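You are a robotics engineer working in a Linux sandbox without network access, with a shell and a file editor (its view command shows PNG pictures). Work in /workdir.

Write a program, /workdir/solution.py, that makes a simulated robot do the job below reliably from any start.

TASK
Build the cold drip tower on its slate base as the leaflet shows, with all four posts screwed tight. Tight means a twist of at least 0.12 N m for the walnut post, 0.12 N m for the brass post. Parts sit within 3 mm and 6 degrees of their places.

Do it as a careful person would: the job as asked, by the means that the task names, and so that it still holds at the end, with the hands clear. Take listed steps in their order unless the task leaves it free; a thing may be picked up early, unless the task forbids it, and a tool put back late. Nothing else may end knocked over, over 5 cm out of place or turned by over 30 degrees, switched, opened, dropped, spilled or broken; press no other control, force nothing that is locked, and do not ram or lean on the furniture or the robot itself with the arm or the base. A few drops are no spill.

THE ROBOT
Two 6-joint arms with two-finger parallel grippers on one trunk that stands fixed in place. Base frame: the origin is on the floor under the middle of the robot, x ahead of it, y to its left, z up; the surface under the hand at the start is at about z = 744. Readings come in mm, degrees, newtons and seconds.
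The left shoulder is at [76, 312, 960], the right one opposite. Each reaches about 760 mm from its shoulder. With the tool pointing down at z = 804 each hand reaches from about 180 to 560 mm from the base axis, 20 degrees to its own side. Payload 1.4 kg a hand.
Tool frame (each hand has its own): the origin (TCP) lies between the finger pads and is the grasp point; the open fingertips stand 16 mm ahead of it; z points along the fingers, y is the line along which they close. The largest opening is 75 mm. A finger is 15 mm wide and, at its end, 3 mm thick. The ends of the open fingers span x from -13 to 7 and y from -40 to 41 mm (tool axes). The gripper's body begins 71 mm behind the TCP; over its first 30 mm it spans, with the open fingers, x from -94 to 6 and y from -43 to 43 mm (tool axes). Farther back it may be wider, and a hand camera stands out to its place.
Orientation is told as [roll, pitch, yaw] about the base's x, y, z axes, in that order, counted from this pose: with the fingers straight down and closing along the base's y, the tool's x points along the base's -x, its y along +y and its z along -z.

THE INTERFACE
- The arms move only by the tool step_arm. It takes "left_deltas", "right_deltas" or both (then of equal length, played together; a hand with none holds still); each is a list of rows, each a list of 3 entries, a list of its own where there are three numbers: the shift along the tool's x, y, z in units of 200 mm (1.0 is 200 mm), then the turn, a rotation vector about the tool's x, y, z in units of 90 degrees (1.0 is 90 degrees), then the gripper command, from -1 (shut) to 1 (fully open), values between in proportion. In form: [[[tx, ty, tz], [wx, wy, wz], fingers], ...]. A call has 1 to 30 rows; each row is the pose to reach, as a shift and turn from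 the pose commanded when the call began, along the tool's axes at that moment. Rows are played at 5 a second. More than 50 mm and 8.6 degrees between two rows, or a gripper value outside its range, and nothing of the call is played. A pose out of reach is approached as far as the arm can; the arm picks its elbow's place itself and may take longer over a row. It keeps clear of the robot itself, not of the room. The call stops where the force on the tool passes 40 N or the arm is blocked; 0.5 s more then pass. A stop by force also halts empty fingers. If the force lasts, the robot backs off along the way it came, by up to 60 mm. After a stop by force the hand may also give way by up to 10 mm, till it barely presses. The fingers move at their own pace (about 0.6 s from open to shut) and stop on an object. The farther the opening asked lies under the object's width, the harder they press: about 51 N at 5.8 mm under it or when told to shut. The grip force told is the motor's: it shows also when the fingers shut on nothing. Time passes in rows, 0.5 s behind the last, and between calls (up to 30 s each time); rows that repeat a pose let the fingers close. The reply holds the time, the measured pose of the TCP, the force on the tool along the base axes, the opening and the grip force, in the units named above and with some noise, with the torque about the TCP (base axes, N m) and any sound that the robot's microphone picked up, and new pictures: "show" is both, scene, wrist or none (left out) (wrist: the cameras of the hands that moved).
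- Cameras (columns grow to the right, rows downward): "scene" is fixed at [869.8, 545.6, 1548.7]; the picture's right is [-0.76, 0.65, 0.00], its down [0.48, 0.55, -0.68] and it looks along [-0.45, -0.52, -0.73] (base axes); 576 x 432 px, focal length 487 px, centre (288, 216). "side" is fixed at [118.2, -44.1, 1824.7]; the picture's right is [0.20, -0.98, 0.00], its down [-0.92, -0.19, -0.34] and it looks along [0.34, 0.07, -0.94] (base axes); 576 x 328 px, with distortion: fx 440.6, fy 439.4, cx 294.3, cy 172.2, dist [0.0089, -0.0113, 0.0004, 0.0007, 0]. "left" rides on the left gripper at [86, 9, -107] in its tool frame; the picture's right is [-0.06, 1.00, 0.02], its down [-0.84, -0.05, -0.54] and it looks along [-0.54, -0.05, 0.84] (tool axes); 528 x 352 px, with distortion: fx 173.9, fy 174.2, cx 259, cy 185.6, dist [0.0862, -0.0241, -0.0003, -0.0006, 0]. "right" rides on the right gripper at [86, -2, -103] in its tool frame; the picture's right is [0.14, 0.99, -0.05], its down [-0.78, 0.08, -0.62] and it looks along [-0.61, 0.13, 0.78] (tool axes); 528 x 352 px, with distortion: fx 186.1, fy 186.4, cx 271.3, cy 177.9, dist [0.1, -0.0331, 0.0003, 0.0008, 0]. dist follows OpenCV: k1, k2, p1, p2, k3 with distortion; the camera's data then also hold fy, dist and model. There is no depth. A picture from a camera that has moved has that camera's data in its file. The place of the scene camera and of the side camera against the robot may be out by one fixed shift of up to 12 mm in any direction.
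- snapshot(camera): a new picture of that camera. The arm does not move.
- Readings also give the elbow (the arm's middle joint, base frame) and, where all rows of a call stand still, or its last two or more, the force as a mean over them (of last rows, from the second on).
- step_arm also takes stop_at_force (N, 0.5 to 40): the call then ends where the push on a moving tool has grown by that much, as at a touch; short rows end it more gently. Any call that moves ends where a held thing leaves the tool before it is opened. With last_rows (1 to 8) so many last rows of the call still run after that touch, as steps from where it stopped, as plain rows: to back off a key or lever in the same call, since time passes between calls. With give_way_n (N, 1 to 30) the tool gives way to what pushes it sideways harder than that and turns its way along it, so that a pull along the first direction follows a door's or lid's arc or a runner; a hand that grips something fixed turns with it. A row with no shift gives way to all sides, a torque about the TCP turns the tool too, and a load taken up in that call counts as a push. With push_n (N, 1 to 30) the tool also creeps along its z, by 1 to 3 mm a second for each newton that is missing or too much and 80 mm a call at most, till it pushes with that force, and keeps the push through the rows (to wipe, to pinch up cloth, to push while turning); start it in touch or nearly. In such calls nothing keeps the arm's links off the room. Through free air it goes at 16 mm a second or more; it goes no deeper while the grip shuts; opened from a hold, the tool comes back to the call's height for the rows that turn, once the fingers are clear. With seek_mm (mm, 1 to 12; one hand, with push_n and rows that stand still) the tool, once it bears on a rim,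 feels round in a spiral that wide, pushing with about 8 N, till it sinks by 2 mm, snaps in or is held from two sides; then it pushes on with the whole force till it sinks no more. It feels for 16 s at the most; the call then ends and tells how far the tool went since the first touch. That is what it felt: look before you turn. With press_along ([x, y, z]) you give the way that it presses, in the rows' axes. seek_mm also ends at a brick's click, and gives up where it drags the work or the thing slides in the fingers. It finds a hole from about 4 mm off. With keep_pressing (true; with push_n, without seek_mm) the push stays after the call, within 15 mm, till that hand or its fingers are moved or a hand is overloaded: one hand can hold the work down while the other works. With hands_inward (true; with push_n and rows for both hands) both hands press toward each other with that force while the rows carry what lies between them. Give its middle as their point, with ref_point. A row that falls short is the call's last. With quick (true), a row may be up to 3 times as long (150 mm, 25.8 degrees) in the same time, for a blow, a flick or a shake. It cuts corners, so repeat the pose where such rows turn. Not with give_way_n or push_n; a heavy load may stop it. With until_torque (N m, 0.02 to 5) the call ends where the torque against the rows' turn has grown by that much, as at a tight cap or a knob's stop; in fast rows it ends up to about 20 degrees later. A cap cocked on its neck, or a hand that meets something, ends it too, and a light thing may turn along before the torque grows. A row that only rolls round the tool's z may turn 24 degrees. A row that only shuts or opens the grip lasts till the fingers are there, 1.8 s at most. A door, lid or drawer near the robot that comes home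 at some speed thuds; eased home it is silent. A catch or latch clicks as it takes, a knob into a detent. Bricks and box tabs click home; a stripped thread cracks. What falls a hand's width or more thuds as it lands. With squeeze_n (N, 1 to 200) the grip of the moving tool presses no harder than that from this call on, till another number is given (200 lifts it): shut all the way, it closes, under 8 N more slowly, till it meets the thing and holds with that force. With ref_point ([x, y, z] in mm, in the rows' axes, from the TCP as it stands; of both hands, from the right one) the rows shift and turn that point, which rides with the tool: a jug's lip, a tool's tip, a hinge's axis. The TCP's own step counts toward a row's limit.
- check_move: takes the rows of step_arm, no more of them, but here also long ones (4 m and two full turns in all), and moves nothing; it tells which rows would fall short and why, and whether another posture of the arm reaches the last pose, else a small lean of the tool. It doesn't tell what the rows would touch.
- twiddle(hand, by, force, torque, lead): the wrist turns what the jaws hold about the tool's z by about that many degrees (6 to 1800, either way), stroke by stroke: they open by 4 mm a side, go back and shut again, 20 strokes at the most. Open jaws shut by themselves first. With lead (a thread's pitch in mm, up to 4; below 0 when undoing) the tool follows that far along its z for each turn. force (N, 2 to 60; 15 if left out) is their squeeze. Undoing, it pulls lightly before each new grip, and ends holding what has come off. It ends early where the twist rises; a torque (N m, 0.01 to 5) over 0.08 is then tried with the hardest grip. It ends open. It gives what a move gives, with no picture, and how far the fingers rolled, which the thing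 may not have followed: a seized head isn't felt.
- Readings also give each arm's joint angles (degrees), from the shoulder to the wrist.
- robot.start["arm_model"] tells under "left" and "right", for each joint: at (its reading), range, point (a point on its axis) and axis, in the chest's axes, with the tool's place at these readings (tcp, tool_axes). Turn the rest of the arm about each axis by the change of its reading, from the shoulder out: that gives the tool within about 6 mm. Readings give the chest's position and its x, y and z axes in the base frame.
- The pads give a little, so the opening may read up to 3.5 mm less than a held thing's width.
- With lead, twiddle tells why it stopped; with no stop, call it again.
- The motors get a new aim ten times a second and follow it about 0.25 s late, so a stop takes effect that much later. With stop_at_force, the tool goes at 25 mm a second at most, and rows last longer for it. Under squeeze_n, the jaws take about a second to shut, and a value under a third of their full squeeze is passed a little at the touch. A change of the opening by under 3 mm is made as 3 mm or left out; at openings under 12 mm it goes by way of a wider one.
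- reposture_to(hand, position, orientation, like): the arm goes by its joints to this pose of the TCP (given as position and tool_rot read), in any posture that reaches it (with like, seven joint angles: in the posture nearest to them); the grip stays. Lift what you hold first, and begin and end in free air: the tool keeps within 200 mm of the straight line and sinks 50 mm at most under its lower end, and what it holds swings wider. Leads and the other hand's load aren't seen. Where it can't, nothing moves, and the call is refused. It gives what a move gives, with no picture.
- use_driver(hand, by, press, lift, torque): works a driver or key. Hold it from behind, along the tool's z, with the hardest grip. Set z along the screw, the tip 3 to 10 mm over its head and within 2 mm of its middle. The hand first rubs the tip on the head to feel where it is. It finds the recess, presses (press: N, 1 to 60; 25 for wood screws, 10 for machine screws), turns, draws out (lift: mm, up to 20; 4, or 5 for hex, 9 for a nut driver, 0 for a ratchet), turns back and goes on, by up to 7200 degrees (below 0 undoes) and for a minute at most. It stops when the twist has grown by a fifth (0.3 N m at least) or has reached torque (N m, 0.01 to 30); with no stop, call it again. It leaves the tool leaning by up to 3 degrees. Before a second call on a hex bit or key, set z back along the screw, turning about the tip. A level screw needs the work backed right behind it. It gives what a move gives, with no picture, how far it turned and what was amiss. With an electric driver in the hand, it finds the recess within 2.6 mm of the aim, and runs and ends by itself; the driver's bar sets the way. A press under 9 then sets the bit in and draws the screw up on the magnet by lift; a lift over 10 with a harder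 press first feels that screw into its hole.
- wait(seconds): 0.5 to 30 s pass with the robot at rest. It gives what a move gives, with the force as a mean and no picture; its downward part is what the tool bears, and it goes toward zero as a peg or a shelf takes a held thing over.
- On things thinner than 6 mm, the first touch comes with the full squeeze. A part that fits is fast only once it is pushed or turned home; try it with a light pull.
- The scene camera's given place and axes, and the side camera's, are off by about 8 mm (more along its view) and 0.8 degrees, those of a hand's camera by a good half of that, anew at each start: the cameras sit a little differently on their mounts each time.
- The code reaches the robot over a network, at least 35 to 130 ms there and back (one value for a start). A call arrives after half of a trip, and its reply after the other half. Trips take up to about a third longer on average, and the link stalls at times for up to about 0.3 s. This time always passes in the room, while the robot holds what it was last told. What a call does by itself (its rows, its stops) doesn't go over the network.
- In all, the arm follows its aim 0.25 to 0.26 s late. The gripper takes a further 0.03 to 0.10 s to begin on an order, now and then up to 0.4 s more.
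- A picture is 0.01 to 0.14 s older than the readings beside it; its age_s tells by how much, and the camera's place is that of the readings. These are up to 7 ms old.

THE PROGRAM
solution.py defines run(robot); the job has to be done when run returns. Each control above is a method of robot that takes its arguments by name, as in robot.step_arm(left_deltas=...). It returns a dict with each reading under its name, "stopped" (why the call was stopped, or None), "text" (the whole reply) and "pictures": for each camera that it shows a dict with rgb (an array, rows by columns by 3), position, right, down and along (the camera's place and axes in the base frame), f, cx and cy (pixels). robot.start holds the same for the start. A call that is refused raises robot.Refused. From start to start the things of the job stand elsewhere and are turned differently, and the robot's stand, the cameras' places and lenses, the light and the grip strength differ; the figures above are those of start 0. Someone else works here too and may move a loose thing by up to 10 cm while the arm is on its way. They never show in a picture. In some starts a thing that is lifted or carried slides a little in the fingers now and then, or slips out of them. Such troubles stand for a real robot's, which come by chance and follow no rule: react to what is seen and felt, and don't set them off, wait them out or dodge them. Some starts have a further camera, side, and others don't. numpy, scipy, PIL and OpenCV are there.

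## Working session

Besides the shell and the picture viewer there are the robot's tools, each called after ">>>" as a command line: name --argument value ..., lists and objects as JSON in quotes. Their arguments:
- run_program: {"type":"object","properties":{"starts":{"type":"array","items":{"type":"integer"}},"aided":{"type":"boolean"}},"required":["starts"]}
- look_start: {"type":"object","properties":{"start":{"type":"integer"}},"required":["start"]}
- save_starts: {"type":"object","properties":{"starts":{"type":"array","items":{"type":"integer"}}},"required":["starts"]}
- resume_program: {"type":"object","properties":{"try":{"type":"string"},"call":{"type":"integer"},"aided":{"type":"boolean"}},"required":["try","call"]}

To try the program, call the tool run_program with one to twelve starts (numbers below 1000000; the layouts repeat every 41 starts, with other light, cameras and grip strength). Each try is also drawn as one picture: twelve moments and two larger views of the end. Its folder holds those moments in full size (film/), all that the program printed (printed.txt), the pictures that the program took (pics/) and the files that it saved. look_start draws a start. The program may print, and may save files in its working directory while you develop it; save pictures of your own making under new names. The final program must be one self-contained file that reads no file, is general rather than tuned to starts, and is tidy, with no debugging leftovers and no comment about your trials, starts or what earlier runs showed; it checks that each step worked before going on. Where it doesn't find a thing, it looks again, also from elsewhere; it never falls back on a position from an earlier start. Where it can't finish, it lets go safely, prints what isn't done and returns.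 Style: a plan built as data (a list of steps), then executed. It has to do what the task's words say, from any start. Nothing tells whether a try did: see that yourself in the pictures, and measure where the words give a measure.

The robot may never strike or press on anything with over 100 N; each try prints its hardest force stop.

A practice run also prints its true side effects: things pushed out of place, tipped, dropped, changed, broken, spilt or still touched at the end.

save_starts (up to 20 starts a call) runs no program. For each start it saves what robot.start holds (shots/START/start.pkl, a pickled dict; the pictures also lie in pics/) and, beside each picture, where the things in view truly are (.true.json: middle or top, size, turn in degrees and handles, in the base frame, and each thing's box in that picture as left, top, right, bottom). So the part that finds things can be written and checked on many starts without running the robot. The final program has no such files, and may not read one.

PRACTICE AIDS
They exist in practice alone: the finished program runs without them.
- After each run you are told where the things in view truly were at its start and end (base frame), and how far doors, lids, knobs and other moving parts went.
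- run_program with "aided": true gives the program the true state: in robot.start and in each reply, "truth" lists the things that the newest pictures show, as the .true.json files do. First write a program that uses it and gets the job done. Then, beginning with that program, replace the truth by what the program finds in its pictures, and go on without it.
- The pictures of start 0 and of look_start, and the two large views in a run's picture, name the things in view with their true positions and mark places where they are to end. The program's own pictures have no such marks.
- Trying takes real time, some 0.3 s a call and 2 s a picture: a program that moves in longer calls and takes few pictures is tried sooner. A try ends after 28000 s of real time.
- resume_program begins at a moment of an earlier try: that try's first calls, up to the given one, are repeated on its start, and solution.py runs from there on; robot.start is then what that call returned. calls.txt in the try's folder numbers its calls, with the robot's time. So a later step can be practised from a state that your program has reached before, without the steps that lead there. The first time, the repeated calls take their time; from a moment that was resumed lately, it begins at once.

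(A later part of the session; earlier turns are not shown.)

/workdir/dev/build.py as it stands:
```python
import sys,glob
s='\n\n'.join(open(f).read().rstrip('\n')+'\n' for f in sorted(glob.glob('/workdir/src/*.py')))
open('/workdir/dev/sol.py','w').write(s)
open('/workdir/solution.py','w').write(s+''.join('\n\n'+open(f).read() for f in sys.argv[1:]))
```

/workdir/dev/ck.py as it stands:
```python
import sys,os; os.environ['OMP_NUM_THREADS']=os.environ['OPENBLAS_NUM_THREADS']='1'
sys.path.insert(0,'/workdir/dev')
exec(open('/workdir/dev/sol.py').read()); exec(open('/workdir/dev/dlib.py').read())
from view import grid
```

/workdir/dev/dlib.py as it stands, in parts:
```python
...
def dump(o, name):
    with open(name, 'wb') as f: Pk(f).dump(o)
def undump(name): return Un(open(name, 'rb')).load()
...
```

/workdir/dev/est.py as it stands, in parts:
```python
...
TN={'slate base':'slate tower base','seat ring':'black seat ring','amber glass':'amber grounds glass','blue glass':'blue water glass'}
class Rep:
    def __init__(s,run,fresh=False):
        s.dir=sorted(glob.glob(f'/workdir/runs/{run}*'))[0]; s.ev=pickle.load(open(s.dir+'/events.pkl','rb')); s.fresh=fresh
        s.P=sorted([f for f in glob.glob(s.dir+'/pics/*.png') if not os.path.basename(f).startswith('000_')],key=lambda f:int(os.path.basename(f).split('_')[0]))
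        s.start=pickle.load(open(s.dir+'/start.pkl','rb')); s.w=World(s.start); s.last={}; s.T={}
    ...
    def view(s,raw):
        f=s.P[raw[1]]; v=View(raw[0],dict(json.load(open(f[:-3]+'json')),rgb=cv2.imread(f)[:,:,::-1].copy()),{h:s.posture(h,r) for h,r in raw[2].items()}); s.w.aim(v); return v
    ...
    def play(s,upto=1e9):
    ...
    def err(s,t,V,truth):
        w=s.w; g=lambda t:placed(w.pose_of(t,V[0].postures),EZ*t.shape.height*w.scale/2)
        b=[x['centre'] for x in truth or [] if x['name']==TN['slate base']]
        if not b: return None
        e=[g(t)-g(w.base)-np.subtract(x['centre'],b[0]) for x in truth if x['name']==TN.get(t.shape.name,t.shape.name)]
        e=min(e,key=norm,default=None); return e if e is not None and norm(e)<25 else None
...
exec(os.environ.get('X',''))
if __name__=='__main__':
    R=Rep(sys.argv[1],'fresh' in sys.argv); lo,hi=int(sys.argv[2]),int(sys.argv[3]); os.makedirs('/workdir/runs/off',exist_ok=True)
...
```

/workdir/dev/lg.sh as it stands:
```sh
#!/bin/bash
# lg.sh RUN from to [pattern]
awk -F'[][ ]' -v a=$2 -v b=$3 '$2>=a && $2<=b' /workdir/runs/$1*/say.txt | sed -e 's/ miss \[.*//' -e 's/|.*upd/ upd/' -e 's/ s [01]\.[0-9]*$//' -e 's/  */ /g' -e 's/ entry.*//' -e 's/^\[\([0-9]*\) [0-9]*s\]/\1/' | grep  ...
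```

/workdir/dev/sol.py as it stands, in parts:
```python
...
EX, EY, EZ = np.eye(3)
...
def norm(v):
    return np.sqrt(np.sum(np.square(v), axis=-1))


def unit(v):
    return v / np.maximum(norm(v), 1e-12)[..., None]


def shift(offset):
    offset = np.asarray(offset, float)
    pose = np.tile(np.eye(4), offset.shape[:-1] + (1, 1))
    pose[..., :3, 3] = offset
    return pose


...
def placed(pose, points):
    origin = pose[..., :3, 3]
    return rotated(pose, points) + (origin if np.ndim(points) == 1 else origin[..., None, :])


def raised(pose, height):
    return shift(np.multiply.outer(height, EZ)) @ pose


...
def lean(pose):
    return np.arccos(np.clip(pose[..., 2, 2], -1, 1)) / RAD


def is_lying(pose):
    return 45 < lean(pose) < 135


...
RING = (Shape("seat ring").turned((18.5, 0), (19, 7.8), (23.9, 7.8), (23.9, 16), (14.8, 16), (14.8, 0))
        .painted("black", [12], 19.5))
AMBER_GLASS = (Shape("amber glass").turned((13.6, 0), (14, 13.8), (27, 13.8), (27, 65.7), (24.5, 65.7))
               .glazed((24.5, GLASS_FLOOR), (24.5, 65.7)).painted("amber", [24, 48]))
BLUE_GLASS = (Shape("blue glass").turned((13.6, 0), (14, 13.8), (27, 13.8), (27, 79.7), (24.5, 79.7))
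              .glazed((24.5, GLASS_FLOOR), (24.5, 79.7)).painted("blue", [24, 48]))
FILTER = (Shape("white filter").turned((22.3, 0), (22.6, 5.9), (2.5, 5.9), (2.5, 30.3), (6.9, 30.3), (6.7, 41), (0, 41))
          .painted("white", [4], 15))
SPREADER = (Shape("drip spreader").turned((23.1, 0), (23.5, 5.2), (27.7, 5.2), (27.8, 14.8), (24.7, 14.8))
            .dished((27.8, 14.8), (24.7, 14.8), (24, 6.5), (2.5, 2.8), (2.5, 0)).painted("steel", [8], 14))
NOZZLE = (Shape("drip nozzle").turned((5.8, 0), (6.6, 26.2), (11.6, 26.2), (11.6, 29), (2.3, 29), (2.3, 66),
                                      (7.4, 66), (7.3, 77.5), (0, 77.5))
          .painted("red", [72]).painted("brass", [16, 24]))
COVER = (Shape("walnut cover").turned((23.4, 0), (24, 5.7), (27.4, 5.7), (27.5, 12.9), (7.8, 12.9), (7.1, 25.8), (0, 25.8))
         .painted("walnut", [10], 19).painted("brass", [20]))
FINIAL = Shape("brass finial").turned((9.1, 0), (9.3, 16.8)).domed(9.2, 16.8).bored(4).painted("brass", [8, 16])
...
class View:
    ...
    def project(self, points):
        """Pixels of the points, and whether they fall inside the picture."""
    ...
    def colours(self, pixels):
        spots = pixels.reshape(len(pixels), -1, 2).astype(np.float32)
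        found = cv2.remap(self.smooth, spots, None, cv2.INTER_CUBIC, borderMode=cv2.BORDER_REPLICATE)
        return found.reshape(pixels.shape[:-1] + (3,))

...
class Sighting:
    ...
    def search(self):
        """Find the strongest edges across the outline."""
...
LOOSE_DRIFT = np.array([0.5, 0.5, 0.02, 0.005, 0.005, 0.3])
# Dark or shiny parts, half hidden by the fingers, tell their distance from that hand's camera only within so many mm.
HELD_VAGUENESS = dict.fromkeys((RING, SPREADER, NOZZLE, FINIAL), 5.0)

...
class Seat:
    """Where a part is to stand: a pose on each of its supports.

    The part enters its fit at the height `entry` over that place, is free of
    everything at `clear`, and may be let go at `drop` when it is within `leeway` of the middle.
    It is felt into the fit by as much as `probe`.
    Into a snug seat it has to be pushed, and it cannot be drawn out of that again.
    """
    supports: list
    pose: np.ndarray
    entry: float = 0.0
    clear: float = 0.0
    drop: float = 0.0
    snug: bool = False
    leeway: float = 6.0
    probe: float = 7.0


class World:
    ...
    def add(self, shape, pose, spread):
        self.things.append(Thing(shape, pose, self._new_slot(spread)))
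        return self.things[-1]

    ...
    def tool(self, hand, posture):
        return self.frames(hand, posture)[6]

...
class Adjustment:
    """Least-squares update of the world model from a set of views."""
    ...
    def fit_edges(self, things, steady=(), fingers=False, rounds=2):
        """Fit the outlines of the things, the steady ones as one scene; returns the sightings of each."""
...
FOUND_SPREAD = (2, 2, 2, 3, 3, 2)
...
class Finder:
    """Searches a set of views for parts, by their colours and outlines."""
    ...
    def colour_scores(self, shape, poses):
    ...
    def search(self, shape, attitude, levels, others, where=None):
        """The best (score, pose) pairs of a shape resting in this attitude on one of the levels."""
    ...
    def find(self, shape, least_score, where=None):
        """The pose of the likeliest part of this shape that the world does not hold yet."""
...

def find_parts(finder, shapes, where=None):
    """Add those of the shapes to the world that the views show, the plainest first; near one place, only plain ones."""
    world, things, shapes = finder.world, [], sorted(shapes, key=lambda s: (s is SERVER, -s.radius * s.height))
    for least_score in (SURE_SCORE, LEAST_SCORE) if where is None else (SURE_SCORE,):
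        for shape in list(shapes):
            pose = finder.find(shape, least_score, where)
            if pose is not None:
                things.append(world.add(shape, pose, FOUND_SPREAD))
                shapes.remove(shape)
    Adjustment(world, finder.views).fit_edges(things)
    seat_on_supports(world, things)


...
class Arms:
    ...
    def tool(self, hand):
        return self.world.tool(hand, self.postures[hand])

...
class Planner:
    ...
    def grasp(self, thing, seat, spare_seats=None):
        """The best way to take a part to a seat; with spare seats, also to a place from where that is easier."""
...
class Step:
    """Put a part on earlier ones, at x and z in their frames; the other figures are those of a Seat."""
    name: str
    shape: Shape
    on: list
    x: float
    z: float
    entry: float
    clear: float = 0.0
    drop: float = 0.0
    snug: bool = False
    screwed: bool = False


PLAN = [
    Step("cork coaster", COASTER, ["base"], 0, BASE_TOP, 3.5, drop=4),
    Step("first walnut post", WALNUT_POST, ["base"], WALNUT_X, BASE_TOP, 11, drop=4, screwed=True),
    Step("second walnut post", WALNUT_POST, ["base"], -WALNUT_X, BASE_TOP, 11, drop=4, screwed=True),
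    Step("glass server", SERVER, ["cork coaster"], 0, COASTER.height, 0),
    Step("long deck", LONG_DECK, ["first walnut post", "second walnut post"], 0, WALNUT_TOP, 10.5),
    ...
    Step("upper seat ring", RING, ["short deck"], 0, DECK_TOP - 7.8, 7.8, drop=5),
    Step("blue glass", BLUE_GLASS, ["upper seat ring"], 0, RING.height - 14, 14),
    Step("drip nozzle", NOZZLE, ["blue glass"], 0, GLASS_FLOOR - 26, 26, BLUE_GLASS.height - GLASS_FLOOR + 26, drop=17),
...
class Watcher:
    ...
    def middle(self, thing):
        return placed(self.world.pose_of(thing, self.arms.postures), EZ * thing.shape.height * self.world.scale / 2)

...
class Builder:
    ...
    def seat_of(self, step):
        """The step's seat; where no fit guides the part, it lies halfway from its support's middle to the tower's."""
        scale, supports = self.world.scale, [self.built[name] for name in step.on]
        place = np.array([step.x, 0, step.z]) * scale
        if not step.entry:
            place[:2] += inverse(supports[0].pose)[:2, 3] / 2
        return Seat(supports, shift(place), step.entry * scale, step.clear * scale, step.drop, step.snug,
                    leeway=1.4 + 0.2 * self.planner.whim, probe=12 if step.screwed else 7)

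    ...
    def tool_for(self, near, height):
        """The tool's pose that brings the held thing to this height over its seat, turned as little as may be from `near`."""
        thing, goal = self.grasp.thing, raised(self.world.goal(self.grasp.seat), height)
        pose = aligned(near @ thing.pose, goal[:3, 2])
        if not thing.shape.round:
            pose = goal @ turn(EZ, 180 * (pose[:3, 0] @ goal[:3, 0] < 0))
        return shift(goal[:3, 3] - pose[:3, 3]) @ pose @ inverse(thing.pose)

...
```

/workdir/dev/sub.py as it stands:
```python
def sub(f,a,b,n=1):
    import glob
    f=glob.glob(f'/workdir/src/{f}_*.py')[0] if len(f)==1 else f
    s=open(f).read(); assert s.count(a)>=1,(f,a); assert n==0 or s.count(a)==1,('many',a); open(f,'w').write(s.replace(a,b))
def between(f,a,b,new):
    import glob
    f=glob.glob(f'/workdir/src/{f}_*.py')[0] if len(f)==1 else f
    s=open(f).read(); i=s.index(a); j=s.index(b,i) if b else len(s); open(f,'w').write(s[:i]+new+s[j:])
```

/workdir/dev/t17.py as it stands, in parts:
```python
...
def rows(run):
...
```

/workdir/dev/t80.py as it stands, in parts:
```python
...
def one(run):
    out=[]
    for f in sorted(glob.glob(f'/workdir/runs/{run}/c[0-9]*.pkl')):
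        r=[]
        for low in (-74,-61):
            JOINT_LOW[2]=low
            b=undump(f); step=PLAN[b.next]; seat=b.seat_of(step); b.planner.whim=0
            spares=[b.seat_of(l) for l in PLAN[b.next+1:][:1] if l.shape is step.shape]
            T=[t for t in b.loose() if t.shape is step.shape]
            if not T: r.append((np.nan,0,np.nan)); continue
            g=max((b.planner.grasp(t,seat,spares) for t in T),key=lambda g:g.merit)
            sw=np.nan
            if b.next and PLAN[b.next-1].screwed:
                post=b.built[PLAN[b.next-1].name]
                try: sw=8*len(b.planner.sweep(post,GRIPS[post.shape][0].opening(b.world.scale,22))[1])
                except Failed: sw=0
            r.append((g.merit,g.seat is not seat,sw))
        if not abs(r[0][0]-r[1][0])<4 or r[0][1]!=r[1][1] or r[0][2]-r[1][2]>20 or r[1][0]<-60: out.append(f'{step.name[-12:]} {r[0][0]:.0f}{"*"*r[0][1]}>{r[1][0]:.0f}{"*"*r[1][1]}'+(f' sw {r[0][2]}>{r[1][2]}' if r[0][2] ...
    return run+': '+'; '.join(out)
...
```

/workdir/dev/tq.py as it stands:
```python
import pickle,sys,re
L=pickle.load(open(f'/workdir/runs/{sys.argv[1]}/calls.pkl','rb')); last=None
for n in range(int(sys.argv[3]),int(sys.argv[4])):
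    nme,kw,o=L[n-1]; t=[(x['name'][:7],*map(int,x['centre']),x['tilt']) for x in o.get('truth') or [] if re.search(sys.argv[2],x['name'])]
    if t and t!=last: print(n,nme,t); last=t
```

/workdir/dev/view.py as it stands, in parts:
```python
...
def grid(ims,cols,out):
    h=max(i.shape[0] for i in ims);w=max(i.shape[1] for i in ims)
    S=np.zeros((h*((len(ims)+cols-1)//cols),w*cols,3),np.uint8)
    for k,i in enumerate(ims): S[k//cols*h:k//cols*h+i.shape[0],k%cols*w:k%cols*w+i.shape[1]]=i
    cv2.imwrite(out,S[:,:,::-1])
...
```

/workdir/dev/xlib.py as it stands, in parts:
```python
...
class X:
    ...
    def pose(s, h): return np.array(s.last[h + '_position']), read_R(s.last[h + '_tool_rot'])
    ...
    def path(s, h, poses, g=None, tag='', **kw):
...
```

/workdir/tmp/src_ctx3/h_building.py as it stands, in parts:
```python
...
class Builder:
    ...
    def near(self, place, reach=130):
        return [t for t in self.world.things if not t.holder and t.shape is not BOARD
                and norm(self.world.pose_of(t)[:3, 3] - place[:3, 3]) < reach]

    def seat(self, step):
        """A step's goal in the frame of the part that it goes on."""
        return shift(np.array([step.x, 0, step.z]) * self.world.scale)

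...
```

```bash
cd /workdir/dev; cat > t81.py <<'E'
"""t81.py runs-pattern step-regex variants... : held error at two-view looks in the tool's heading frame"""
from est import *
import multiprocessing as mp,re as _re
def one(a):
    run,var=a; exec(var,globals()); out=[]
    R=Rep(run); ev=R.ev; C=sorted(glob.glob(R.dir+'/c[0-9]*.pkl'))
    for k,f in enumerate(C):
        if not _re.search(sys.argv[2],PLAN[k].name): continue
        b=undump(f); n0=int(f[-8:-4]); n1=int(C[k+1][-8:-4]) if k+1<len(C) else 1e9
        if n1-n0>90 and n1<1e9: continue
        R.w=b.world; R.T={t.slot.start:t for t in R.w.things}; R.last={}; R.ev=[e for e in ev if n0<e[1]<n1]; rows=[]
        try:
          for n,V,wanted,r,old,truth in R.play():
            t=wanted[0]
            if t.holder and len(V)>1:
                e=R.err(t,V,truth); s=R.err(wanted[1],V,truth); y=unit(R.w.tool(t.holder,V[0].postures[t.holder])[:2,1]); F=np.array([[y[1],-y[0],0],[*y,0],[0,0,1]])
                if e is not None and s is not None: rows.append(np.r_[F@e,F@s])
        except Exception as x: print(run,k,repr(x))
        if rows: out.append((PLAN[k].name,np.mean(rows[1:4] or rows,0)))
    return out
runs=[os.path.basename(f) for f in sorted(glob.glob('/workdir/runs/'+sys.argv[1]))]
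for var in sys.argv[3:]:
    O=sum(mp.Pool(2).map(one,[(r,var) for r in runs],1),[]); print(var)
    for k in dict(O):
        A=np.array([v for n,v in O if n==k]); print(f'  {k:16s}',len(A),'held',A.mean(0)[:3].round(2),A.std(0)[:3].round(2),'seat',A.mean(0)[3:].round(2),A.std(0)[3:].round(2),flush=True)
E
time python3 t81.py '02[78]*' 'glass|ring|cover|spreader|nozzle|filter' 'pass' 'HELD_VAGUENESS.update(dict.fromkeys((BLUE_GLASS,AMBER_GLASS,SERVER,COVER,FILTER),5.0))'
```

```text
pass
  glass server     8 held [-0.21  0.46  0.07] [0.56 0.3  0.75] seat [-0.8   0.38  0.08] [0.54 0.17 0.52]
  lower seat ring  18 held [ 0.34  0.23 -0.24] [1.55 0.71 0.8 ] seat [ 0.01 -0.04 -0.36] [0.34 0.49 0.45]
  amber glass      16 held [ 1.15  0.13 -0.75] [0.71 0.74 0.69] seat [ 0.33  0.1  -0.18] [0.44 0.6  0.68]
  white filter     13 held [0.23 0.28 0.28] [0.59 0.47 1.06] seat [0.19 0.27 0.29] [0.62 0.73 0.76]
  drip spreader    17 held [-0.35  0.1   0.13] [0.71 0.73 1.11] seat [0.69 0.02 0.29] [0.6  0.58 0.59]
  upper seat ring  18 held [-0.04  0.32 -0.03] [0.7  0.57 1.1 ] seat [0.09 0.17 0.19] [0.81 0.41 1.08]
  blue glass       18 held [0.64 0.05 0.07] [0.46 0.88 1.23] seat [0.14 0.1  0.11] [0.6  0.7  0.89]
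  drip nozzle      17 held [0.32 0.16 1.02] [0.69 0.78 1.34] seat [0.49 0.21 0.18] [0.63 0.8  1.31]
  walnut cover     16 held [0.64 0.   0.67] [0.76 0.93 1.57] seat [ 0.56 -0.04  0.53] [0.55 0.83 1.29]
Still running in the background as job /tmp/bash_jobs.1000/8dca707fd6b7 (pid 8654).
```

```bash
cd /workdir; bash dev/lg.sh 028_start328 1675 1708 | cut -c1-170; bash dev/lg.sh 028_start359 1705 1740 'MISFIT|settle|feel|lower|GRASP' | cut -c1-170
```

```text
1676 grip r 0 {'squeeze_n': 25} -> 56.3 24.3
1678 follow r 10 [-6.2 -0.2 -7.6 0.1 1.6 -0. ] tz 0.04
1679 obs r blue_glass=0.77 upd [-0.1 0.8 1.2 -0.5 1.4 0.4]
1681 travel l 1 [ 387. 11. 1059.] [-1.6 -2.1 0.4 -0.2 -0.1 -0. ]
1682 obs l seat_ring=0.83 upd [ 0.2 -0.4 0. 0.3 0.2 0. ]
1684 travel r 2 [ 486. -93. 1086.] [-1.4 -2.7 -5.9 -0.5 1.1 -0.3]
1686 obs rl blue_glass=0.71 seat_ring=0.85 upd [ 0.7 -0.1 -1.4 -0.1 -1.9 0.1]
1688 settle r [-1.2 -1.4 -7.3 -0.7 1.3 0. ]
1690 obs rl blue_glass=0.67 seat_ring=0.72 upd [ 0.1 -0.1 -0. 0. -0.2 -0. ]
1692 settle r [-0.7 -0.1 -2.4 -0.3 0.4 -0.2]
1694 obs rl blue_glass=0.68 seat_ring=0.74 upd [-0. -0. -0. -0. -0.2 0. ]
1694 MISFIT blue_glass held [-1.3 -0. 20.4] askew 0.3
1696 feel r 7 1.0 [-0.2 -0.2 -3.9 -0.4 0.5 -0.1] 56.3
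1698 obs rl blue_glass=0.69 seat_ring=0.64 upd [ 0.1 -0.2 -0. 0.1 0.1 -0.1]
1698 MISFIT blue_glass held [-0.9 -0.5 3.8] askew 0.8
1700 lower r 3.8 2 [-0.3 0.5 0. -0. -0.1 0.1] 56.3
1702 obs rl blue_glass=0.75 seat_ring=0.58 upd [-0.3 0.1 0.2 -0.1 -0.1 0. ]
1702 MISFIT blue_glass held [0.6 0.7 0.4] askew 0.2
1706 follow r 10 [-0.3 1.4 -1.4 -0.2 -0. 0.3] tz -0.14
1708 obs rl blue_glass=0.74 upd [ 0.5 0.4 0.1 -0.1 0.2 -0. ]
1708 MISFIT blue_glass free [0.5 0.4 0.3] askew 0.2
1708 DONE blue glass 76 s
1708 STEP drip nozzle
1708 plan drip_nozzle [ 567. -419. 758.] lean 0 right tilt 42 grip 0 merit -11.3 
1706 settle l [-0.2 -1.8 -1.1 0. 0.1 -0.3]
1720 settle l [-2.9 0. -5.8 0.7 1.2 -0.1]
1724 settle l [-0.1 -0.1 -2.5 0.3 0.1 0.1]
1726 MISFIT blue_glass held [ 0.5 0.8 19.6] askew 0.4
1728 feel l 7 1.0 [-1.1 1.1 -3.5 0.6 0.5 0. ] 52.1
1730 MISFIT blue_glass held [-0.3 0.4 3.4] askew 0.5
1732 lower l 3.4 2 [-1.2 -0.6 0.1 -0.1 -0. -0.2] 52.1
1734 MISFIT blue_glass held [ 0.4 0.3 -0.3] askew 0.1
1740 MISFIT blue_glass free [ 0.9 -0.3 -0.2] askew 0.5
```

```bash
tail -10 /tmp/bash_jobs.1000/8dca707fd6b7/stdout
```

```text
HELD_VAGUENESS.update(dict.fromkeys((BLUE_GLASS,AMBER_GLASS,SERVER,COVER,FILTER),5.0))
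  glass server     8 held [-0.27  0.5   0.19] [0.8  0.29 0.31] seat [-0.8   0.37  0.08] [0.57 0.16 0.51]
  lower seat ring  18 held [ 0.34  0.23 -0.24] [1.55 0.71 0.8 ] seat [ 0.01 -0.04 -0.36] [0.34 0.49 0.45]
  amber glass      16 held [ 0.58  0.17 -0.35] [0.5  0.77 0.78] seat [ 0.31  0.1  -0.16] [0.43 0.59 0.69]
  white filter     13 held [0.08 0.29 0.39] [0.55 0.46 1.05] seat [0.17 0.32 0.3 ] [0.61 0.67 0.75]
  drip spreader    17 held [-0.35  0.1   0.13] [0.71 0.73 1.11] seat [0.69 0.02 0.29] [0.6  0.58 0.59]
  upper seat ring  18 held [-0.04  0.32 -0.03] [0.7  0.57 1.1 ] seat [0.09 0.17 0.19] [0.81 0.41 1.08]
  blue glass       18 held [-0.01  0.04  0.24] [0.5  0.88 1.19] seat [0.1  0.1  0.11] [0.6  0.71 0.9 ]
  drip nozzle      17 held [0.32 0.16 1.02] [0.69 0.78 1.34] seat [0.49 0.21 0.18] [0.63 0.8  1.31]
  walnut cover     16 held [ 0.38 -0.02  0.71] [0.68 0.94 1.54] seat [ 0.53 -0.04  0.53] [0.56 0.83 1.29]
```

```bash
cd /workdir; python3 - <<'E'
import sys; sys.path.insert(0,'/workdir/dev')
from sub import *
sub('c','''# Dark or shiny parts, half hidden by the fingers, tell their distance from that hand's camera only within so many mm.
HELD_VAGUENESS = dict.fromkeys((RING, SPREADER, NOZZLE, FINIAL), 5.0)''','''# Dark, shiny or clear parts between the fingers tell their distance from that hand's camera only within so many mm.
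HELD_VAGUENESS = dict.fromkeys((RING, AMBER_GLASS, FILTER, SPREADER, BLUE_GLASS, NOZZLE, COVER, FINIAL), 5.0)''')
sub('c','''    It is felt into the fit by as much as `probe`.
''','''    It is felt into the fit by as much as `probe`; a heavy part, which draws the hand back, is aimed `beyond` the middle.
''')
sub('c','''    probe: float = 7.0
''','''    probe: float = 7.0
    beyond: float = 0.0
''')
sub('g','''    screwed: bool = False
''','''    beyond: float = 0.0
    screwed: bool = False
''')
sub('g','''["upper seat ring"], 0, RING.height - 14, 14),''','''["upper seat ring"], 0, RING.height - 14, 14, beyond=1),''')
sub('i','''probe=12 if step.screwed else 7)''','''probe=12 if step.screwed else 7, beyond=step.beyond)''')
sub('i','''        thing, goal = self.grasp.thing, raised(self.world.goal(self.grasp.seat), height)
''','''        thing, seat = self.grasp.thing, self.grasp.seat
        goal = shift(np.r_[seat.beyond * unit(near[:2, 2]), height]) @ self.world.goal(seat)
''')
E
python3 dev/tq.py 028_start347 'server|slate' 590 2960 | head -30; bash dev/lg.sh 028_start347 596 690 | cut -c1-170 | head -40; grep -h "plan blue_glass" runs/02[78]*/say.txt | grep -o "tilt [-0-9]*" | sort | uniq -c
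```

```text
590 check_move [('slate t', 472, 27, 755, 0), ('glass s', 524, -130, 785, 0)]
623 step_arm [('slate t', 472, 27, 755, 0), ('glass s', 518, -132, 820, 2)]
625 check_move [('slate t', 472, 27, 755, 0), ('glass s', 517, -132, 820, 2)]
626 step_arm [('slate t', 472, 27, 755, 0), ('glass s', 517, -132, 819, 2)]
629 step_arm [('slate t', 472, 27, 755, 0), ('glass s', 490, -41, 795, 0)]
649 step_arm [('slate t', 472, 27, 755, 0), ('glass s', 499, -21, 798, 7)]
652 step_arm [('slate t', 472, 27, 755, 0), ('glass s', 500, -26, 795, 0)]
2036 step_arm [('slate t', 472, 27, 755, 0), ('glass s', 497, -4, 803, 31)]
2038 check_move [('slate t', 472, 27, 755, 0), ('glass s', 497, -4, 803, 32)]
2039 step_arm [('slate t', 472, 27, 755, 0), ('glass s', 505, -33, 795, 0)]
2916 step_arm [('slate t', 472, 27, 755, 0), ('glass s', 505, -32, 796, 0)]
2918 step_arm [('slate t', 472, 27, 755, 0), ('glass s', 499, -36, 830, 2)]
2920 check_move [('slate t', 472, 27, 755, 0), ('glass s', 498, -36, 830, 2)]
2924 step_arm [('slate t', 472, 27, 755, 0), ('glass s', 465, 26, 817, 1)]
2928 step_arm [('slate t', 472, 27, 755, 0), ('glass s', 467, 25, 810, 1)]
2932 step_arm [('slate t', 472, 27, 755, 0), ('glass s', 471, 24, 809, 1)]
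2936 step_arm [('slate t', 472, 27, 755, 0), ('glass s', 469, 26, 811, 1)]
2940 step_arm [('slate t', 472, 27, 755, 0), ('glass s', 473, 28, 806, 1)]
2944 step_arm [('slate t', 472, 27, 755, 0), ('glass s', 468, 26, 809, 1)]
2948 step_arm [('slate t', 472, 27, 755, 0), ('glass s', 473, 26, 813, 1)]
2952 step_arm [('slate t', 472, 27, 755, 0), ('glass s', 468, 27, 805, 1)]
2956 step_arm [('slate t', 472, 27, 755, 0), ('glass s', 467, 25, 809, 1)]
596 travel r 1 [341. 10. 879.] [-0.3 1.6 0.6 0.3 0. -0.2]
598 obs lr walnut_post=0.92 slate_base=0.73 upd [ 1. -0.5 1.1 -0.3 -0.2 0. ]
598 MISFIT walnut_post free [ 0.6 -0.3 -0. ] askew 0.3
598 DONE second walnut post 283 s
598 STEP glass server
598 plan glass_server [ 516. -138. 745.] lean 0 right tilt 24 grip 0 merit -7.7 
600 travel l 1 [ 260. 459. 1000.] [ 0.2 -0.8 -0.5 0.1 -0.2 0. ]
604 travel r 2 [ 623. -194. 839.] [-0.1 -3. -1.2 -0.5 0.1 -0.4]
605 obs r glass_server=0.61 upd [-1.7 1.7 0.6 -0.3 0.2 1. ]
605 plan glass_server [ 515. -136. 745.] lean 1 right tilt 30 grip 0 merit -7.7 
609 travel r 2 [ 489. -148. 854.] [ 1.8 -0.8 -1.3 -0. 0.1 -0.1]
610 obs r glass_server=0.51 upd [-1. -0.1 -0.4 -0. 0. -0.2]
612 follow r 6 [ 0.9 -0.3 -0. 0.1 0.1 -0.3] tz 0.06
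614 settle r [ 0.5 1.1 -0.5 -0. 0. -0. ]
615 obs r glass_server=0.52 upd [-0.6 -0.1 -0.1 -0. 0.1 -0.3]
617 follow r 5 [-0.6 0.6 0.2 0.3 -0.1 -0.1] tz 0.1
619 settle r [0.9 0.2 0.1 0.1 0.1 0.1]
621 grip r 0 {'squeeze_n': 25} -> 55.1 21.8
623 follow r 10 [-5.2 -1.8 -7.6 -0.5 1.4 0. ] tz 0.08
624 obs r glass_server=0.81 upd [-2.9 0.2 -5.4 -0. 1.2 0. ]
626 travel l 1 [436. 187. 890.] [ 0.7 0.8 -0.7 -0.1 0.1 0.2]
627 obs l cork_coaster=0.85 upd [-0. -0. 0.1 -0. -0. -0. ]
629 FAILED the right arm was stopped: stopped in row 8 (right hand): the held thing left the tool; the commanded pose is now the measured one in carry_out>bring>put>arriv
633 grip r 0 {} -> 0.0 4.9
633 MISFIT glass_server held [-6.6 -5.7 35.3] askew 0.9
635 plan glass_server [461. 24. 770.] lean 0 left tilt 30 grip 0 merit -4.0 
637 travel r 2 [ 258. -462. 1001.] [-1.9 -2.1 0.8 -0.1 -0.1 0.3]
641 travel l 1 [433. -25. 889.] [-1.1 0.2 -1.7 -0.1 0.2 0. ]
642 obs l glass_server=0.37 upd [0. 0. 0. 0. 0. 0.]
644 travel l 1 [448. -43. 874.] [-0.7 0.2 -0.1 0. -0.2 0.2]
645 obs l glass_server=0.52 upd [-7.8 3.3 -4.3 -8.7 -1.3 -0.9]
647 travel l 2 [ 260. 461. 1000.] [ 0. 1.3 0.1 0.3 -0.1 -0.1]
649 travel r 1 [489. -87. 854.] [ 11.7 -24.3 10.2 -2.2 -2.3 -3.6]
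650 obs r glass_server=0.28 upd [-0.1 0. 0.1 -0.1 -0. 0. ]
652 travel r 1 [ 264. -463. 1004.] [ 3.8 -3.2 3.9 -0.7 -0.7 0.5]
654 travel l 2 [487. 60. 879.] [-1. -0.5 -0.1 -0.1 -0.1 -0. ]
655 obs l glass_server=0.41 upd [ 0. -0. 0. -0.1 0. -0. ]
657 travel l 2 [ 260. 459. 1001.] [ 0. -1.2 1.3 0.1 -0.3 -0.1]
659 travel l 1 [469. 45. 911.] [-1.9 0.4 0.5 -0.1 -0.1 -0.1]
662 travel l 1 [497. 102. 912.] [ 1. -0.5 -1. -0. 0.1 0. ]
      2 tilt 30
     18 tilt 36
     16 tilt 42
```

```bash
cd /workdir; python3 dev/build.py; cd dev; cat > fs.py <<'E'
"""fs.py run n... : replay find_parts events and list candidates"""
from est import *
def at(run,N):
    R=Rep(run); f=[f for f in sorted(glob.glob(R.dir+'/c[0-9]*.pkl')) if int(f[-8:-4])<N][-1]; n0=int(f[-8:-4]); R.w=w=undump(f).world
    R.T={t.slot.start:t for t in w.things}; ev=R.ev; R.ev=[e for e in ev if n0<e[1]<N and e[0] in('track','reset','loosen')][:40]
    for _ in R.play(): pass
    a=[e[2] for e in ev if e[0]=='find_parts' and e[1]==N][0]
    seen={i for e in ev if e[1]<N and e[0] in ('track','survey','find_parts') for i,*_ in e[2][5 if e[0]=='track' else -1]}
    ids=[i for i,*_ in a[3] if i in seen]; w.things=[t for i,t in R.T.items() if i in ids]
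    V=[R.view(r) for r in a[0]]; S=[t for t in w.things if not t.holder]; Adjustment(w,V).fit_edges(S,S)
    truth=[e[2][6] for e in ev if e[0]=='track' and e[1]>N][0]
    return w,V,[SHAPES[s] for s in a[1]],a[2],truth
if __name__=='__main__':
  for N in map(int,sys.argv[2:]):
    w,V,shapes,where,truth=at(sys.argv[1],N); F=Finder(w,V); old=F.search
    T=[np.array(x['centre']) for x in truth if x['name']==TN.get(shapes[0].name,shapes[0].name)]; print(N,len(V),where,T)
    def search(shape,*a):
        r=old(shape,*a); print('  ','lying' if is_lying(a[0]) else 'up',' | '.join(f"{s:.2f} c{F.colour_scores(shape,p[None])[0]:.2f} {placed(p,EZ*shape.height*w.scale/2).round()}"+'*'*int(min(norm(placed(p,EZ*shape.height*w.scale/2)-T))<14) for s,p in r[:4])); return r
    F.search=search; F.find(shapes[0],0,where)
E
python3 fs.py 028_start347 685 749 2897; python3 fs.py 028_start345 1819 1874 1939 2494 2552
```

```text
685 8 [460.62  23.67 805.59] [array([500., -26., 795.])]
   up 0.23 c0.29 [489. -31. 796.]* | 0.21 c0.29 [490. -31. 794.]* | 0.19 c0.73 [539. 165. 773.] | 0.17 c0.62 [535. 165. 773.]
   lying 0.27 c0.73 [557. 161. 777.] | 0.25 c0.73 [552. 157. 780.] | 0.25 c0.72 [562. 162. 769.] | 0.24 c0.73 [556. 159. 778.]
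749 20 None [array([500., -26., 795.])]
   up 0.22 c0.39 [ 375. -243.  790.] | 0.21 c0.68 [528. 162. 782.] | 0.20 c0.71 [565. 224. 787.] | 0.19 c0.43 [ 370. -246.  784.]
   lying 0.27 c0.70 [248. 213. 779.] | 0.27 c0.68 [251. 257. 775.] | 0.25 c0.68 [254. 240. 763.] | 0.25 c0.69 [255. 292. 776.]
2897 22 None [array([505., -33., 795.])]
   up 0.22 c0.44 [ 373. -246.  789.] | 0.20 c0.32 [496. -39. 791.]* | 0.17 c0.44 [525. 403. 785.] | 0.17 c0.61 [534. 232. 787.]
   lying 0.20 c0.72 [254. 419. 768.] | 0.19 c0.77 [256. 437. 768.] | 0.18 c0.73 [266. 440. 778.] | 0.14 c0.49 [616. 152. 763.]
1819 4 [ 578.41 -292.76  742.69] [array([ 580., -297.,  742.])]
   up 0.04 c0.08 [ 579. -291.  768.]
   lying 0.26 c0.51 [ 591. -291.  742.]* | 0.25 c0.51 [ 590. -292.  743.]* | 0.24 c0.51 [ 590. -291.  742.]* | 0.24 c0.57 [ 586. -292.  747.]*
1874 17 None [array([ 580., -297.,  742.])]
   up 
   lying 0.38 c0.67 [ 579. -293.  746.]* | 0.37 c0.68 [ 578. -293.  748.]* | 0.30 c0.39 [ 580. -293.  745.]* | 0.25 c0.50 [ 576. -295.  752.]*
1939 4 [ 573.66 -294.13  745.59] [array([ 587., -294.,  742.])]
   up 
   lying 0.25 c0.33 [ 584. -293.  746.]* | 0.24 c0.33 [ 584. -294.  746.]* | 0.22 c0.32 [ 583. -296.  749.]* | 0.22 c0.32 [ 582. -296.  749.]*
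2494 8 [553.81 -89.68 759.8 ] [array([555., -93., 742.])]
   up 0.03 c0.05 [547. -69. 772.]
   lying 0.36 c0.62 [552. -92. 746.]* | 0.35 c0.53 [553. -91. 744.]* | 0.35 c0.53 [553. -91. 743.]* | 0.35 c0.53 [553. -91. 743.]*
2552 18 None [array([555., -93., 742.])]
   up 
   lying 0.36 c0.57 [553. -92. 743.]* | 0.35 c0.57 [553. -92. 743.]* | 0.34 c0.57 [553. -92. 745.]* | 0.29 c0.48 [551. -93. 747.]*
```

```bash
cd /workdir/dev; cat > fv.py <<'E'
from fs import *
ims=[]
for a in sys.argv[1:]:
    run,N=a.split(':'); w,V,shapes,where,truth=at(run,int(N)); T=[np.array(x['centre']) for x in truth if x['name']==TN.get(shapes[0].name,shapes[0].name)][0]
    for v in V[:8]:
        c=v.project(T)[0].round(); ims.append(cv2.resize(cv2.getRectSubPix(v.rgb,(140,110),tuple(map(float,c))),None,fx=2.3,fy=2.3,interpolation=cv2.INTER_CUBIC)[::-1,::-1].copy())
grid(ims,4,'/workdir/tmp/a.png')
E
python3 fv.py 028_start347:685 028_start345:1819 028_start345:1939; grep -n "COLOURS = " -A16 ../src/b_shapes.py; grep -n "^SERVER" -A2 ../src/b_shapes.py; sed -n 150,160p ../src/b_shapes.py
```

```text
208:COLOURS = {
209-    "table": [(0.16, 0.03, 0.04), (0, 0, 0)],
210-    "board": [(0.2, 0.06, 0.09), (0.1, 0.24, 0.39)],
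211-    "slate": [(0.17, 0.04, 0.05), (-0.55, 0, -0.02)],
212-    "black": [(0.28, 0.06, 0.07), (-0.85, 0.04, 0.02)],
213-    "walnut": [(0.24, 0.09, 0.11), (-0.4, 0.35, 0.2)],
214-    "turned walnut": [(0.3, 0.09, 0.17), (-1.05, 0.48, 0.48), (-0.6, 0.38, 0.28)],
215-    "cork": [(0.17, 0.06, 0.1), (0.06, 0.31, 0.44)],
216-    "glass": [(0.22, 0.1, 0.18), (0, 0.08, 0.15)],
217-    "amber": [(0.3, 0.17, 0.28), (-0.6, 0.55, 0.53)],
218-    "blue": [(0.25, 0.07, 0.14), (-0.48, -0.16, -0.17)],
219-    "white": [(0.14, 0.04, 0.05), (0.6, 0.05, 0.06), (0.33, 0.02, 0.06)],
220-    "steel": [(0.25, 0.05, 0.07), (0.5, 0.03, 0.03), (0.2, 0.02, 0.03)],
221-    "red": [(0.28, 0.2, 0.14), (-0.15, 0.85, 0)],
222-    "brass": [(0.35, 0.12, 0.28), (0.1, 0.22, 0.9), (-0.35, 0.3, 1.05), (-0.85, 0.43, 1.55), (-1.3, 0.55, 2)],
223-    "beech": [(0.35, 0.12, 0.2), (-0.3, 0.45, 0.55)],
224-}
241:SERVER = (Shape("glass server").turned((25.5, 0), (27.9, 69.8), (25.6, 69.8))
242-          .glazed((23.2, 4.2), (25.6, 69.8)).painted("glass", [24, 48]))
243-RING = (Shape("seat ring").turned((18.5, 0), (19, 7.8), (23.9, 7.8), (23.9, 16), (14.8, 16), (14.8, 0))
        if spots is None:
            spots = turn(EZ, np.arange(0, 360, 60 if radius else 360))[:, :2, 0] * radius
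        self.paint.append((colour, np.array([(*spot, z) for spot in spots for z in heights], float)))
        return self

    @property
    def slender(self):
        return self.height > 2.2 * self.radius

    def distance(self, points):
        x, inner, outer, low, high = self.sleeves.T
```

View /workdir/tmp/a.png

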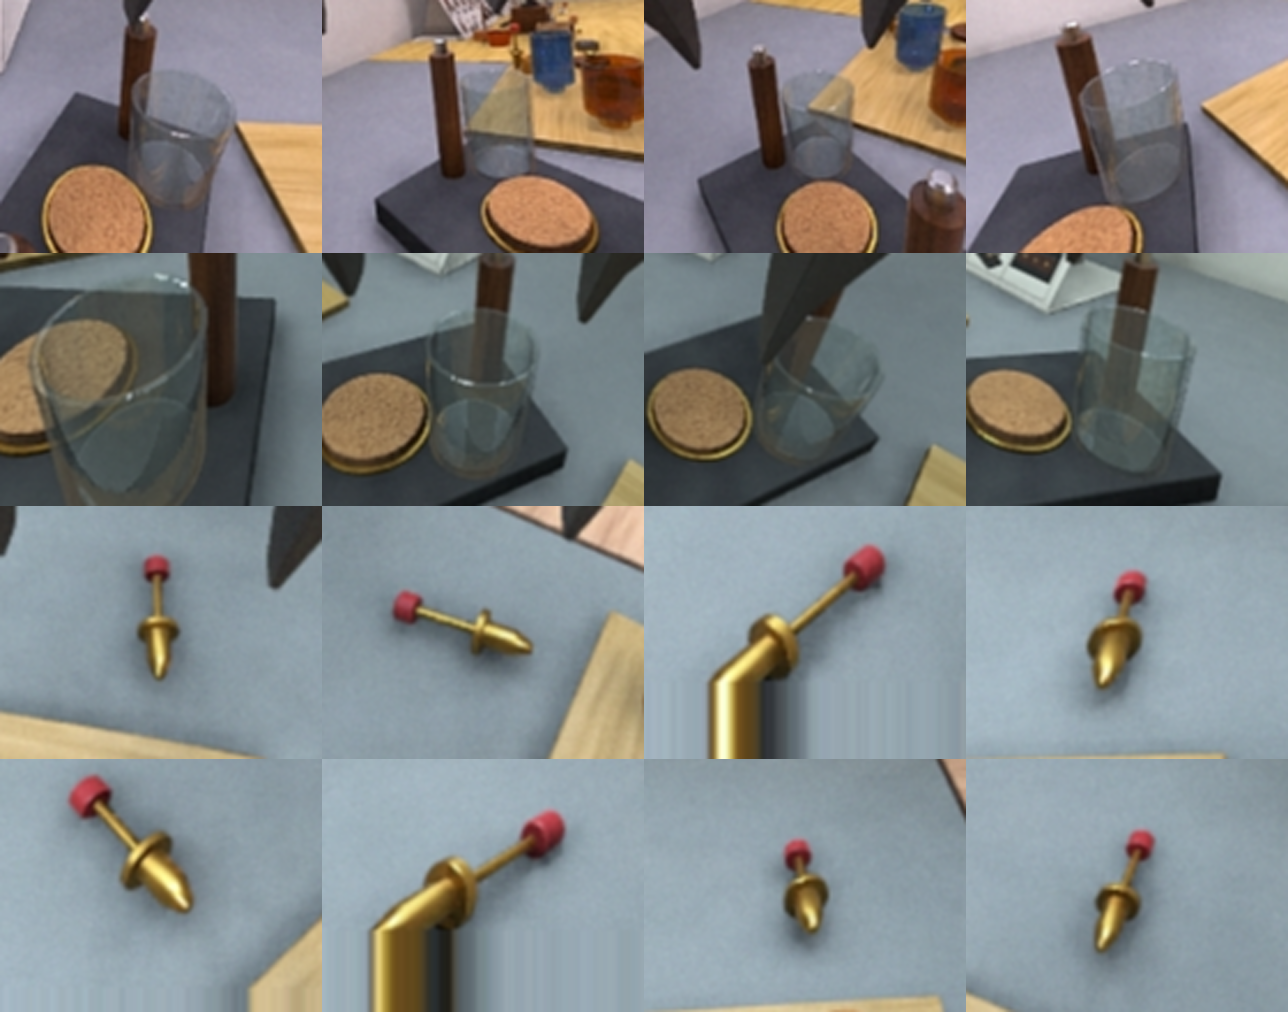

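```bash
cd /workdir/dev; sed -n 60,150p ../src/b_shapes.py; cat > t82.py <<'E'
from fs import *
ims=[]
for run,N in (('028_start345',1939),('028_start345',2494)):
    w,V,shapes,where,truth=at(run,N); F=Finder(w,V); p=F.find(NOZZLE,0,where); t=w.add(NOZZLE,p,FOUND_SPREAD); Adjustment(w,V).fit_edges([t],rounds=4)
    dump((w,V,t),f'/workdir/tmp/noz{N}.pkl'); print(w.scale,[x for x in truth if 'nozzle' in x['name']],lean(t.pose))
    for v in V:
        d=unit(placed(t.pose,EZ*38)-v.eye); ax=t.pose[:3,2]
        if abs(d@ax)>.55: continue
        s=unit(np.cross(ax,d)); Z,Rr=np.meshgrid(np.arange(-10,85,1/6),np.arange(-16,16,1/6))
        im=np.clip(v.colours(v.project(t.pose[:3,3]+w.scale*(Z[...,None]*ax+Rr[...,None]*s))[0]),0,255).astype(np.uint8)
        for z in range(0,81,10): cv2.line(im,((z+10)*6,0),((z+10)*6,12),(255,0,0))
        P=np.array([(5.8, 0), (6.6, 26.2), (11.6, 26.2), (11.6, 29), (2.3, 29), (2.3, 66),(7.4, 66), (7.3, 77.5), (0, 77.5)])
        cv2.polylines(im,[np.int32(np.c_[(P[:,1]+10)*6,(P[:,0]+16)*6])],False,(0,255,0)); cv2.putText(im,f'{d@ax:.2f}',(3,30),0,.5,(255,0,0)); ims.append(im)
grid(ims[:8],2,'/workdir/tmp/a.png')
E
python3 t82.py
```

```text
    return np.stack([point + EX * x, np.cross(EZ, out), face - point, other_face - point], axis=1)


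class Shape:
    """Edges, smooth flanks and solids of a part, with its foot at the origin."""

    def __init__(self, name):
        self.name = name
        self.edges = np.zeros((0, 4, 3))
        self.tubes = np.zeros(0)
        self.flanks = np.zeros((0, 5))
        self.solids = np.zeros((0, FACETS + 2, 4))
        self.sleeves = np.zeros((0, 5))
        self.box = self.mouth = self.inside = None
        self.round, self.clear = True, False
        self.paint = []

    def _add_edges(self, edges, tube=0.0):
        self.edges = np.r_[self.edges, edges]
        self.tubes = np.r_[self.tubes, np.full(len(edges), tube)]
        self.height = np.max(self.edges[:, 0, 2] + self.tubes)
        self.radius = norm(self.edges[:, 0, :2]).max()

    def _add_flank(self, x, low, high):
        facing = unit(np.array([high[1] - low[1], low[0] - high[0]], float))
        spots = np.linspace(low, high, max(3, int((high[1] - low[1]) / EDGE_STEP) + 1))[1:-1]
        self.flanks = np.r_[self.flanks, [(x, *spot, *facing) for spot in spots]]

    def turned(self, *profile, at=(0,)):
        """Add a turned piece; its (radius, height) profile runs up the outside, then inward."""
        bore = profile[-1][0] or -np.inf
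        for x in at:
            for before, corner, after in zip(((0, profile[0][1]),) + profile, profile, profile[1:]):
                self._add_edges(round_edge(x, corner, before, after))
            for (r0, z0), (r1, z1) in zip(profile, profile[1:]):
                if z1 > z0:
                    self._add_flank(x, (r0, z0), (r1, z1))
                    self.solids = np.r_[self.solids, [prism(x, (r0, z0), (r1, z1))]]
                    self.sleeves = np.r_[self.sleeves, [(x, min(bore, r0 - 2), max(r0, r1), z0, z1)]]
        return self

    def slab(self, length, width, height, holes=()):
        self.round, self.box = False, np.array([length, width, height]) / 2
        corners = np.array([(1, 1, 0), (-1, 1, 0), (-1, -1, 0), (1, -1, 0)]) * (length / 2, width / 2, 0)
        up = EZ * height
        for k in range(4):
            a, b, c = corners[k], corners[k - 1], corners[k - 2]
            self._add_edges(straight_edge(a, b, c - b, up))
            self._add_edges(straight_edge(a + up, b + up, c - b, -up))
            self._add_edges(straight_edge(b, b + up, a - b, c - b))
        for x, radius in holes:
            self._add_edges(round_edge(x, (radius, height), (radius + 9, height), (radius, 0)))
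        self.solids = np.r_[self.solids, [block(corners[2], corners[0] + up)]]
        return self

    def dished(self, *profile):
        """Add the edges of a hollow, which show even between narrow faces; the profile runs inward over its rim."""
        self.mouth = profile[1][0] + 0.1
        for before, corner, after in zip(profile, profile[1:], profile[2:]):
            self._add_edges(round_edge(0, corner, before, after) * [[1], [1], [3], [3]])
        return self

    def bored(self, radius):
        """Add the edge of a hole in the foot."""
        self._add_edges(round_edge(0, (radius, 0), (radius + 9, 0), (radius, 9)))
        return self

    def glazed(self, floor, rim):
        """Make the part a glass, whose inner wall shows through from its floor to its rim."""
        self.clear, self.inside = True, np.transpose([floor, rim])
        self._add_edges(round_edge(0, floor, (0, floor[1]), (0, floor[1])))
        self._add_flank(0, floor, rim)
        return self

    def hoop(self, radius, height, tube):
        for side in (-1, 1):
            self._add_edges(round_edge(0, *[(radius, height)] * 3), side * tube)
        self.sleeves = np.r_[self.sleeves, [(0, radius - tube, radius + tube, height - tube, height + tube)]]
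        return self

    def domed(self, radius, height):
        """Add a ball about a point of the axis; its outline is sampled across evenly spread tangents."""
        tangents = (turn(EZ, 137.5 * np.arange(26)) @ turn(EY, np.arcsin(np.linspace(-0.96, 0.96, 26)) / RAD))[:, :3, 0]
        self._add_edges(np.stack(np.broadcast_arrays(EZ * height, tangents, 0 * EZ, 0 * EZ), axis=1), radius)
        self.solids = np.r_[self.solids, [prism(0, (radius, height), (0.7 * radius, height + 0.7 * radius))]]
        self.sleeves = np.r_[self.sleeves, [(0, -np.inf, radius, height, height + radius)]]
        return self

    def painted(self, colour, heights, radius=0.0, spots=None):
        """Note the colour that shows at these heights, on a circle or at the given spots."""
        if spots is None:
1.0208752461015662 [{'name': 'drip nozzle', 'centre': [587.0, -294.0, 742.0], 'size': [24.0, 24.0, 80.0], 'yaw': -70.0, 'tilt': 95, 'foot_top_z': [721.0, 762.0]}] 94.01203506839505
1.021241547904906 [{'name': 'drip nozzle', 'centre': [555.0, -93.0, 742.0], 'size': [24.0, 24.0, 80.0], 'yaw': -168.0, 'tilt': 95, 'foot_top_z': [725.0, 759.0]}] 93.6913525343481
```

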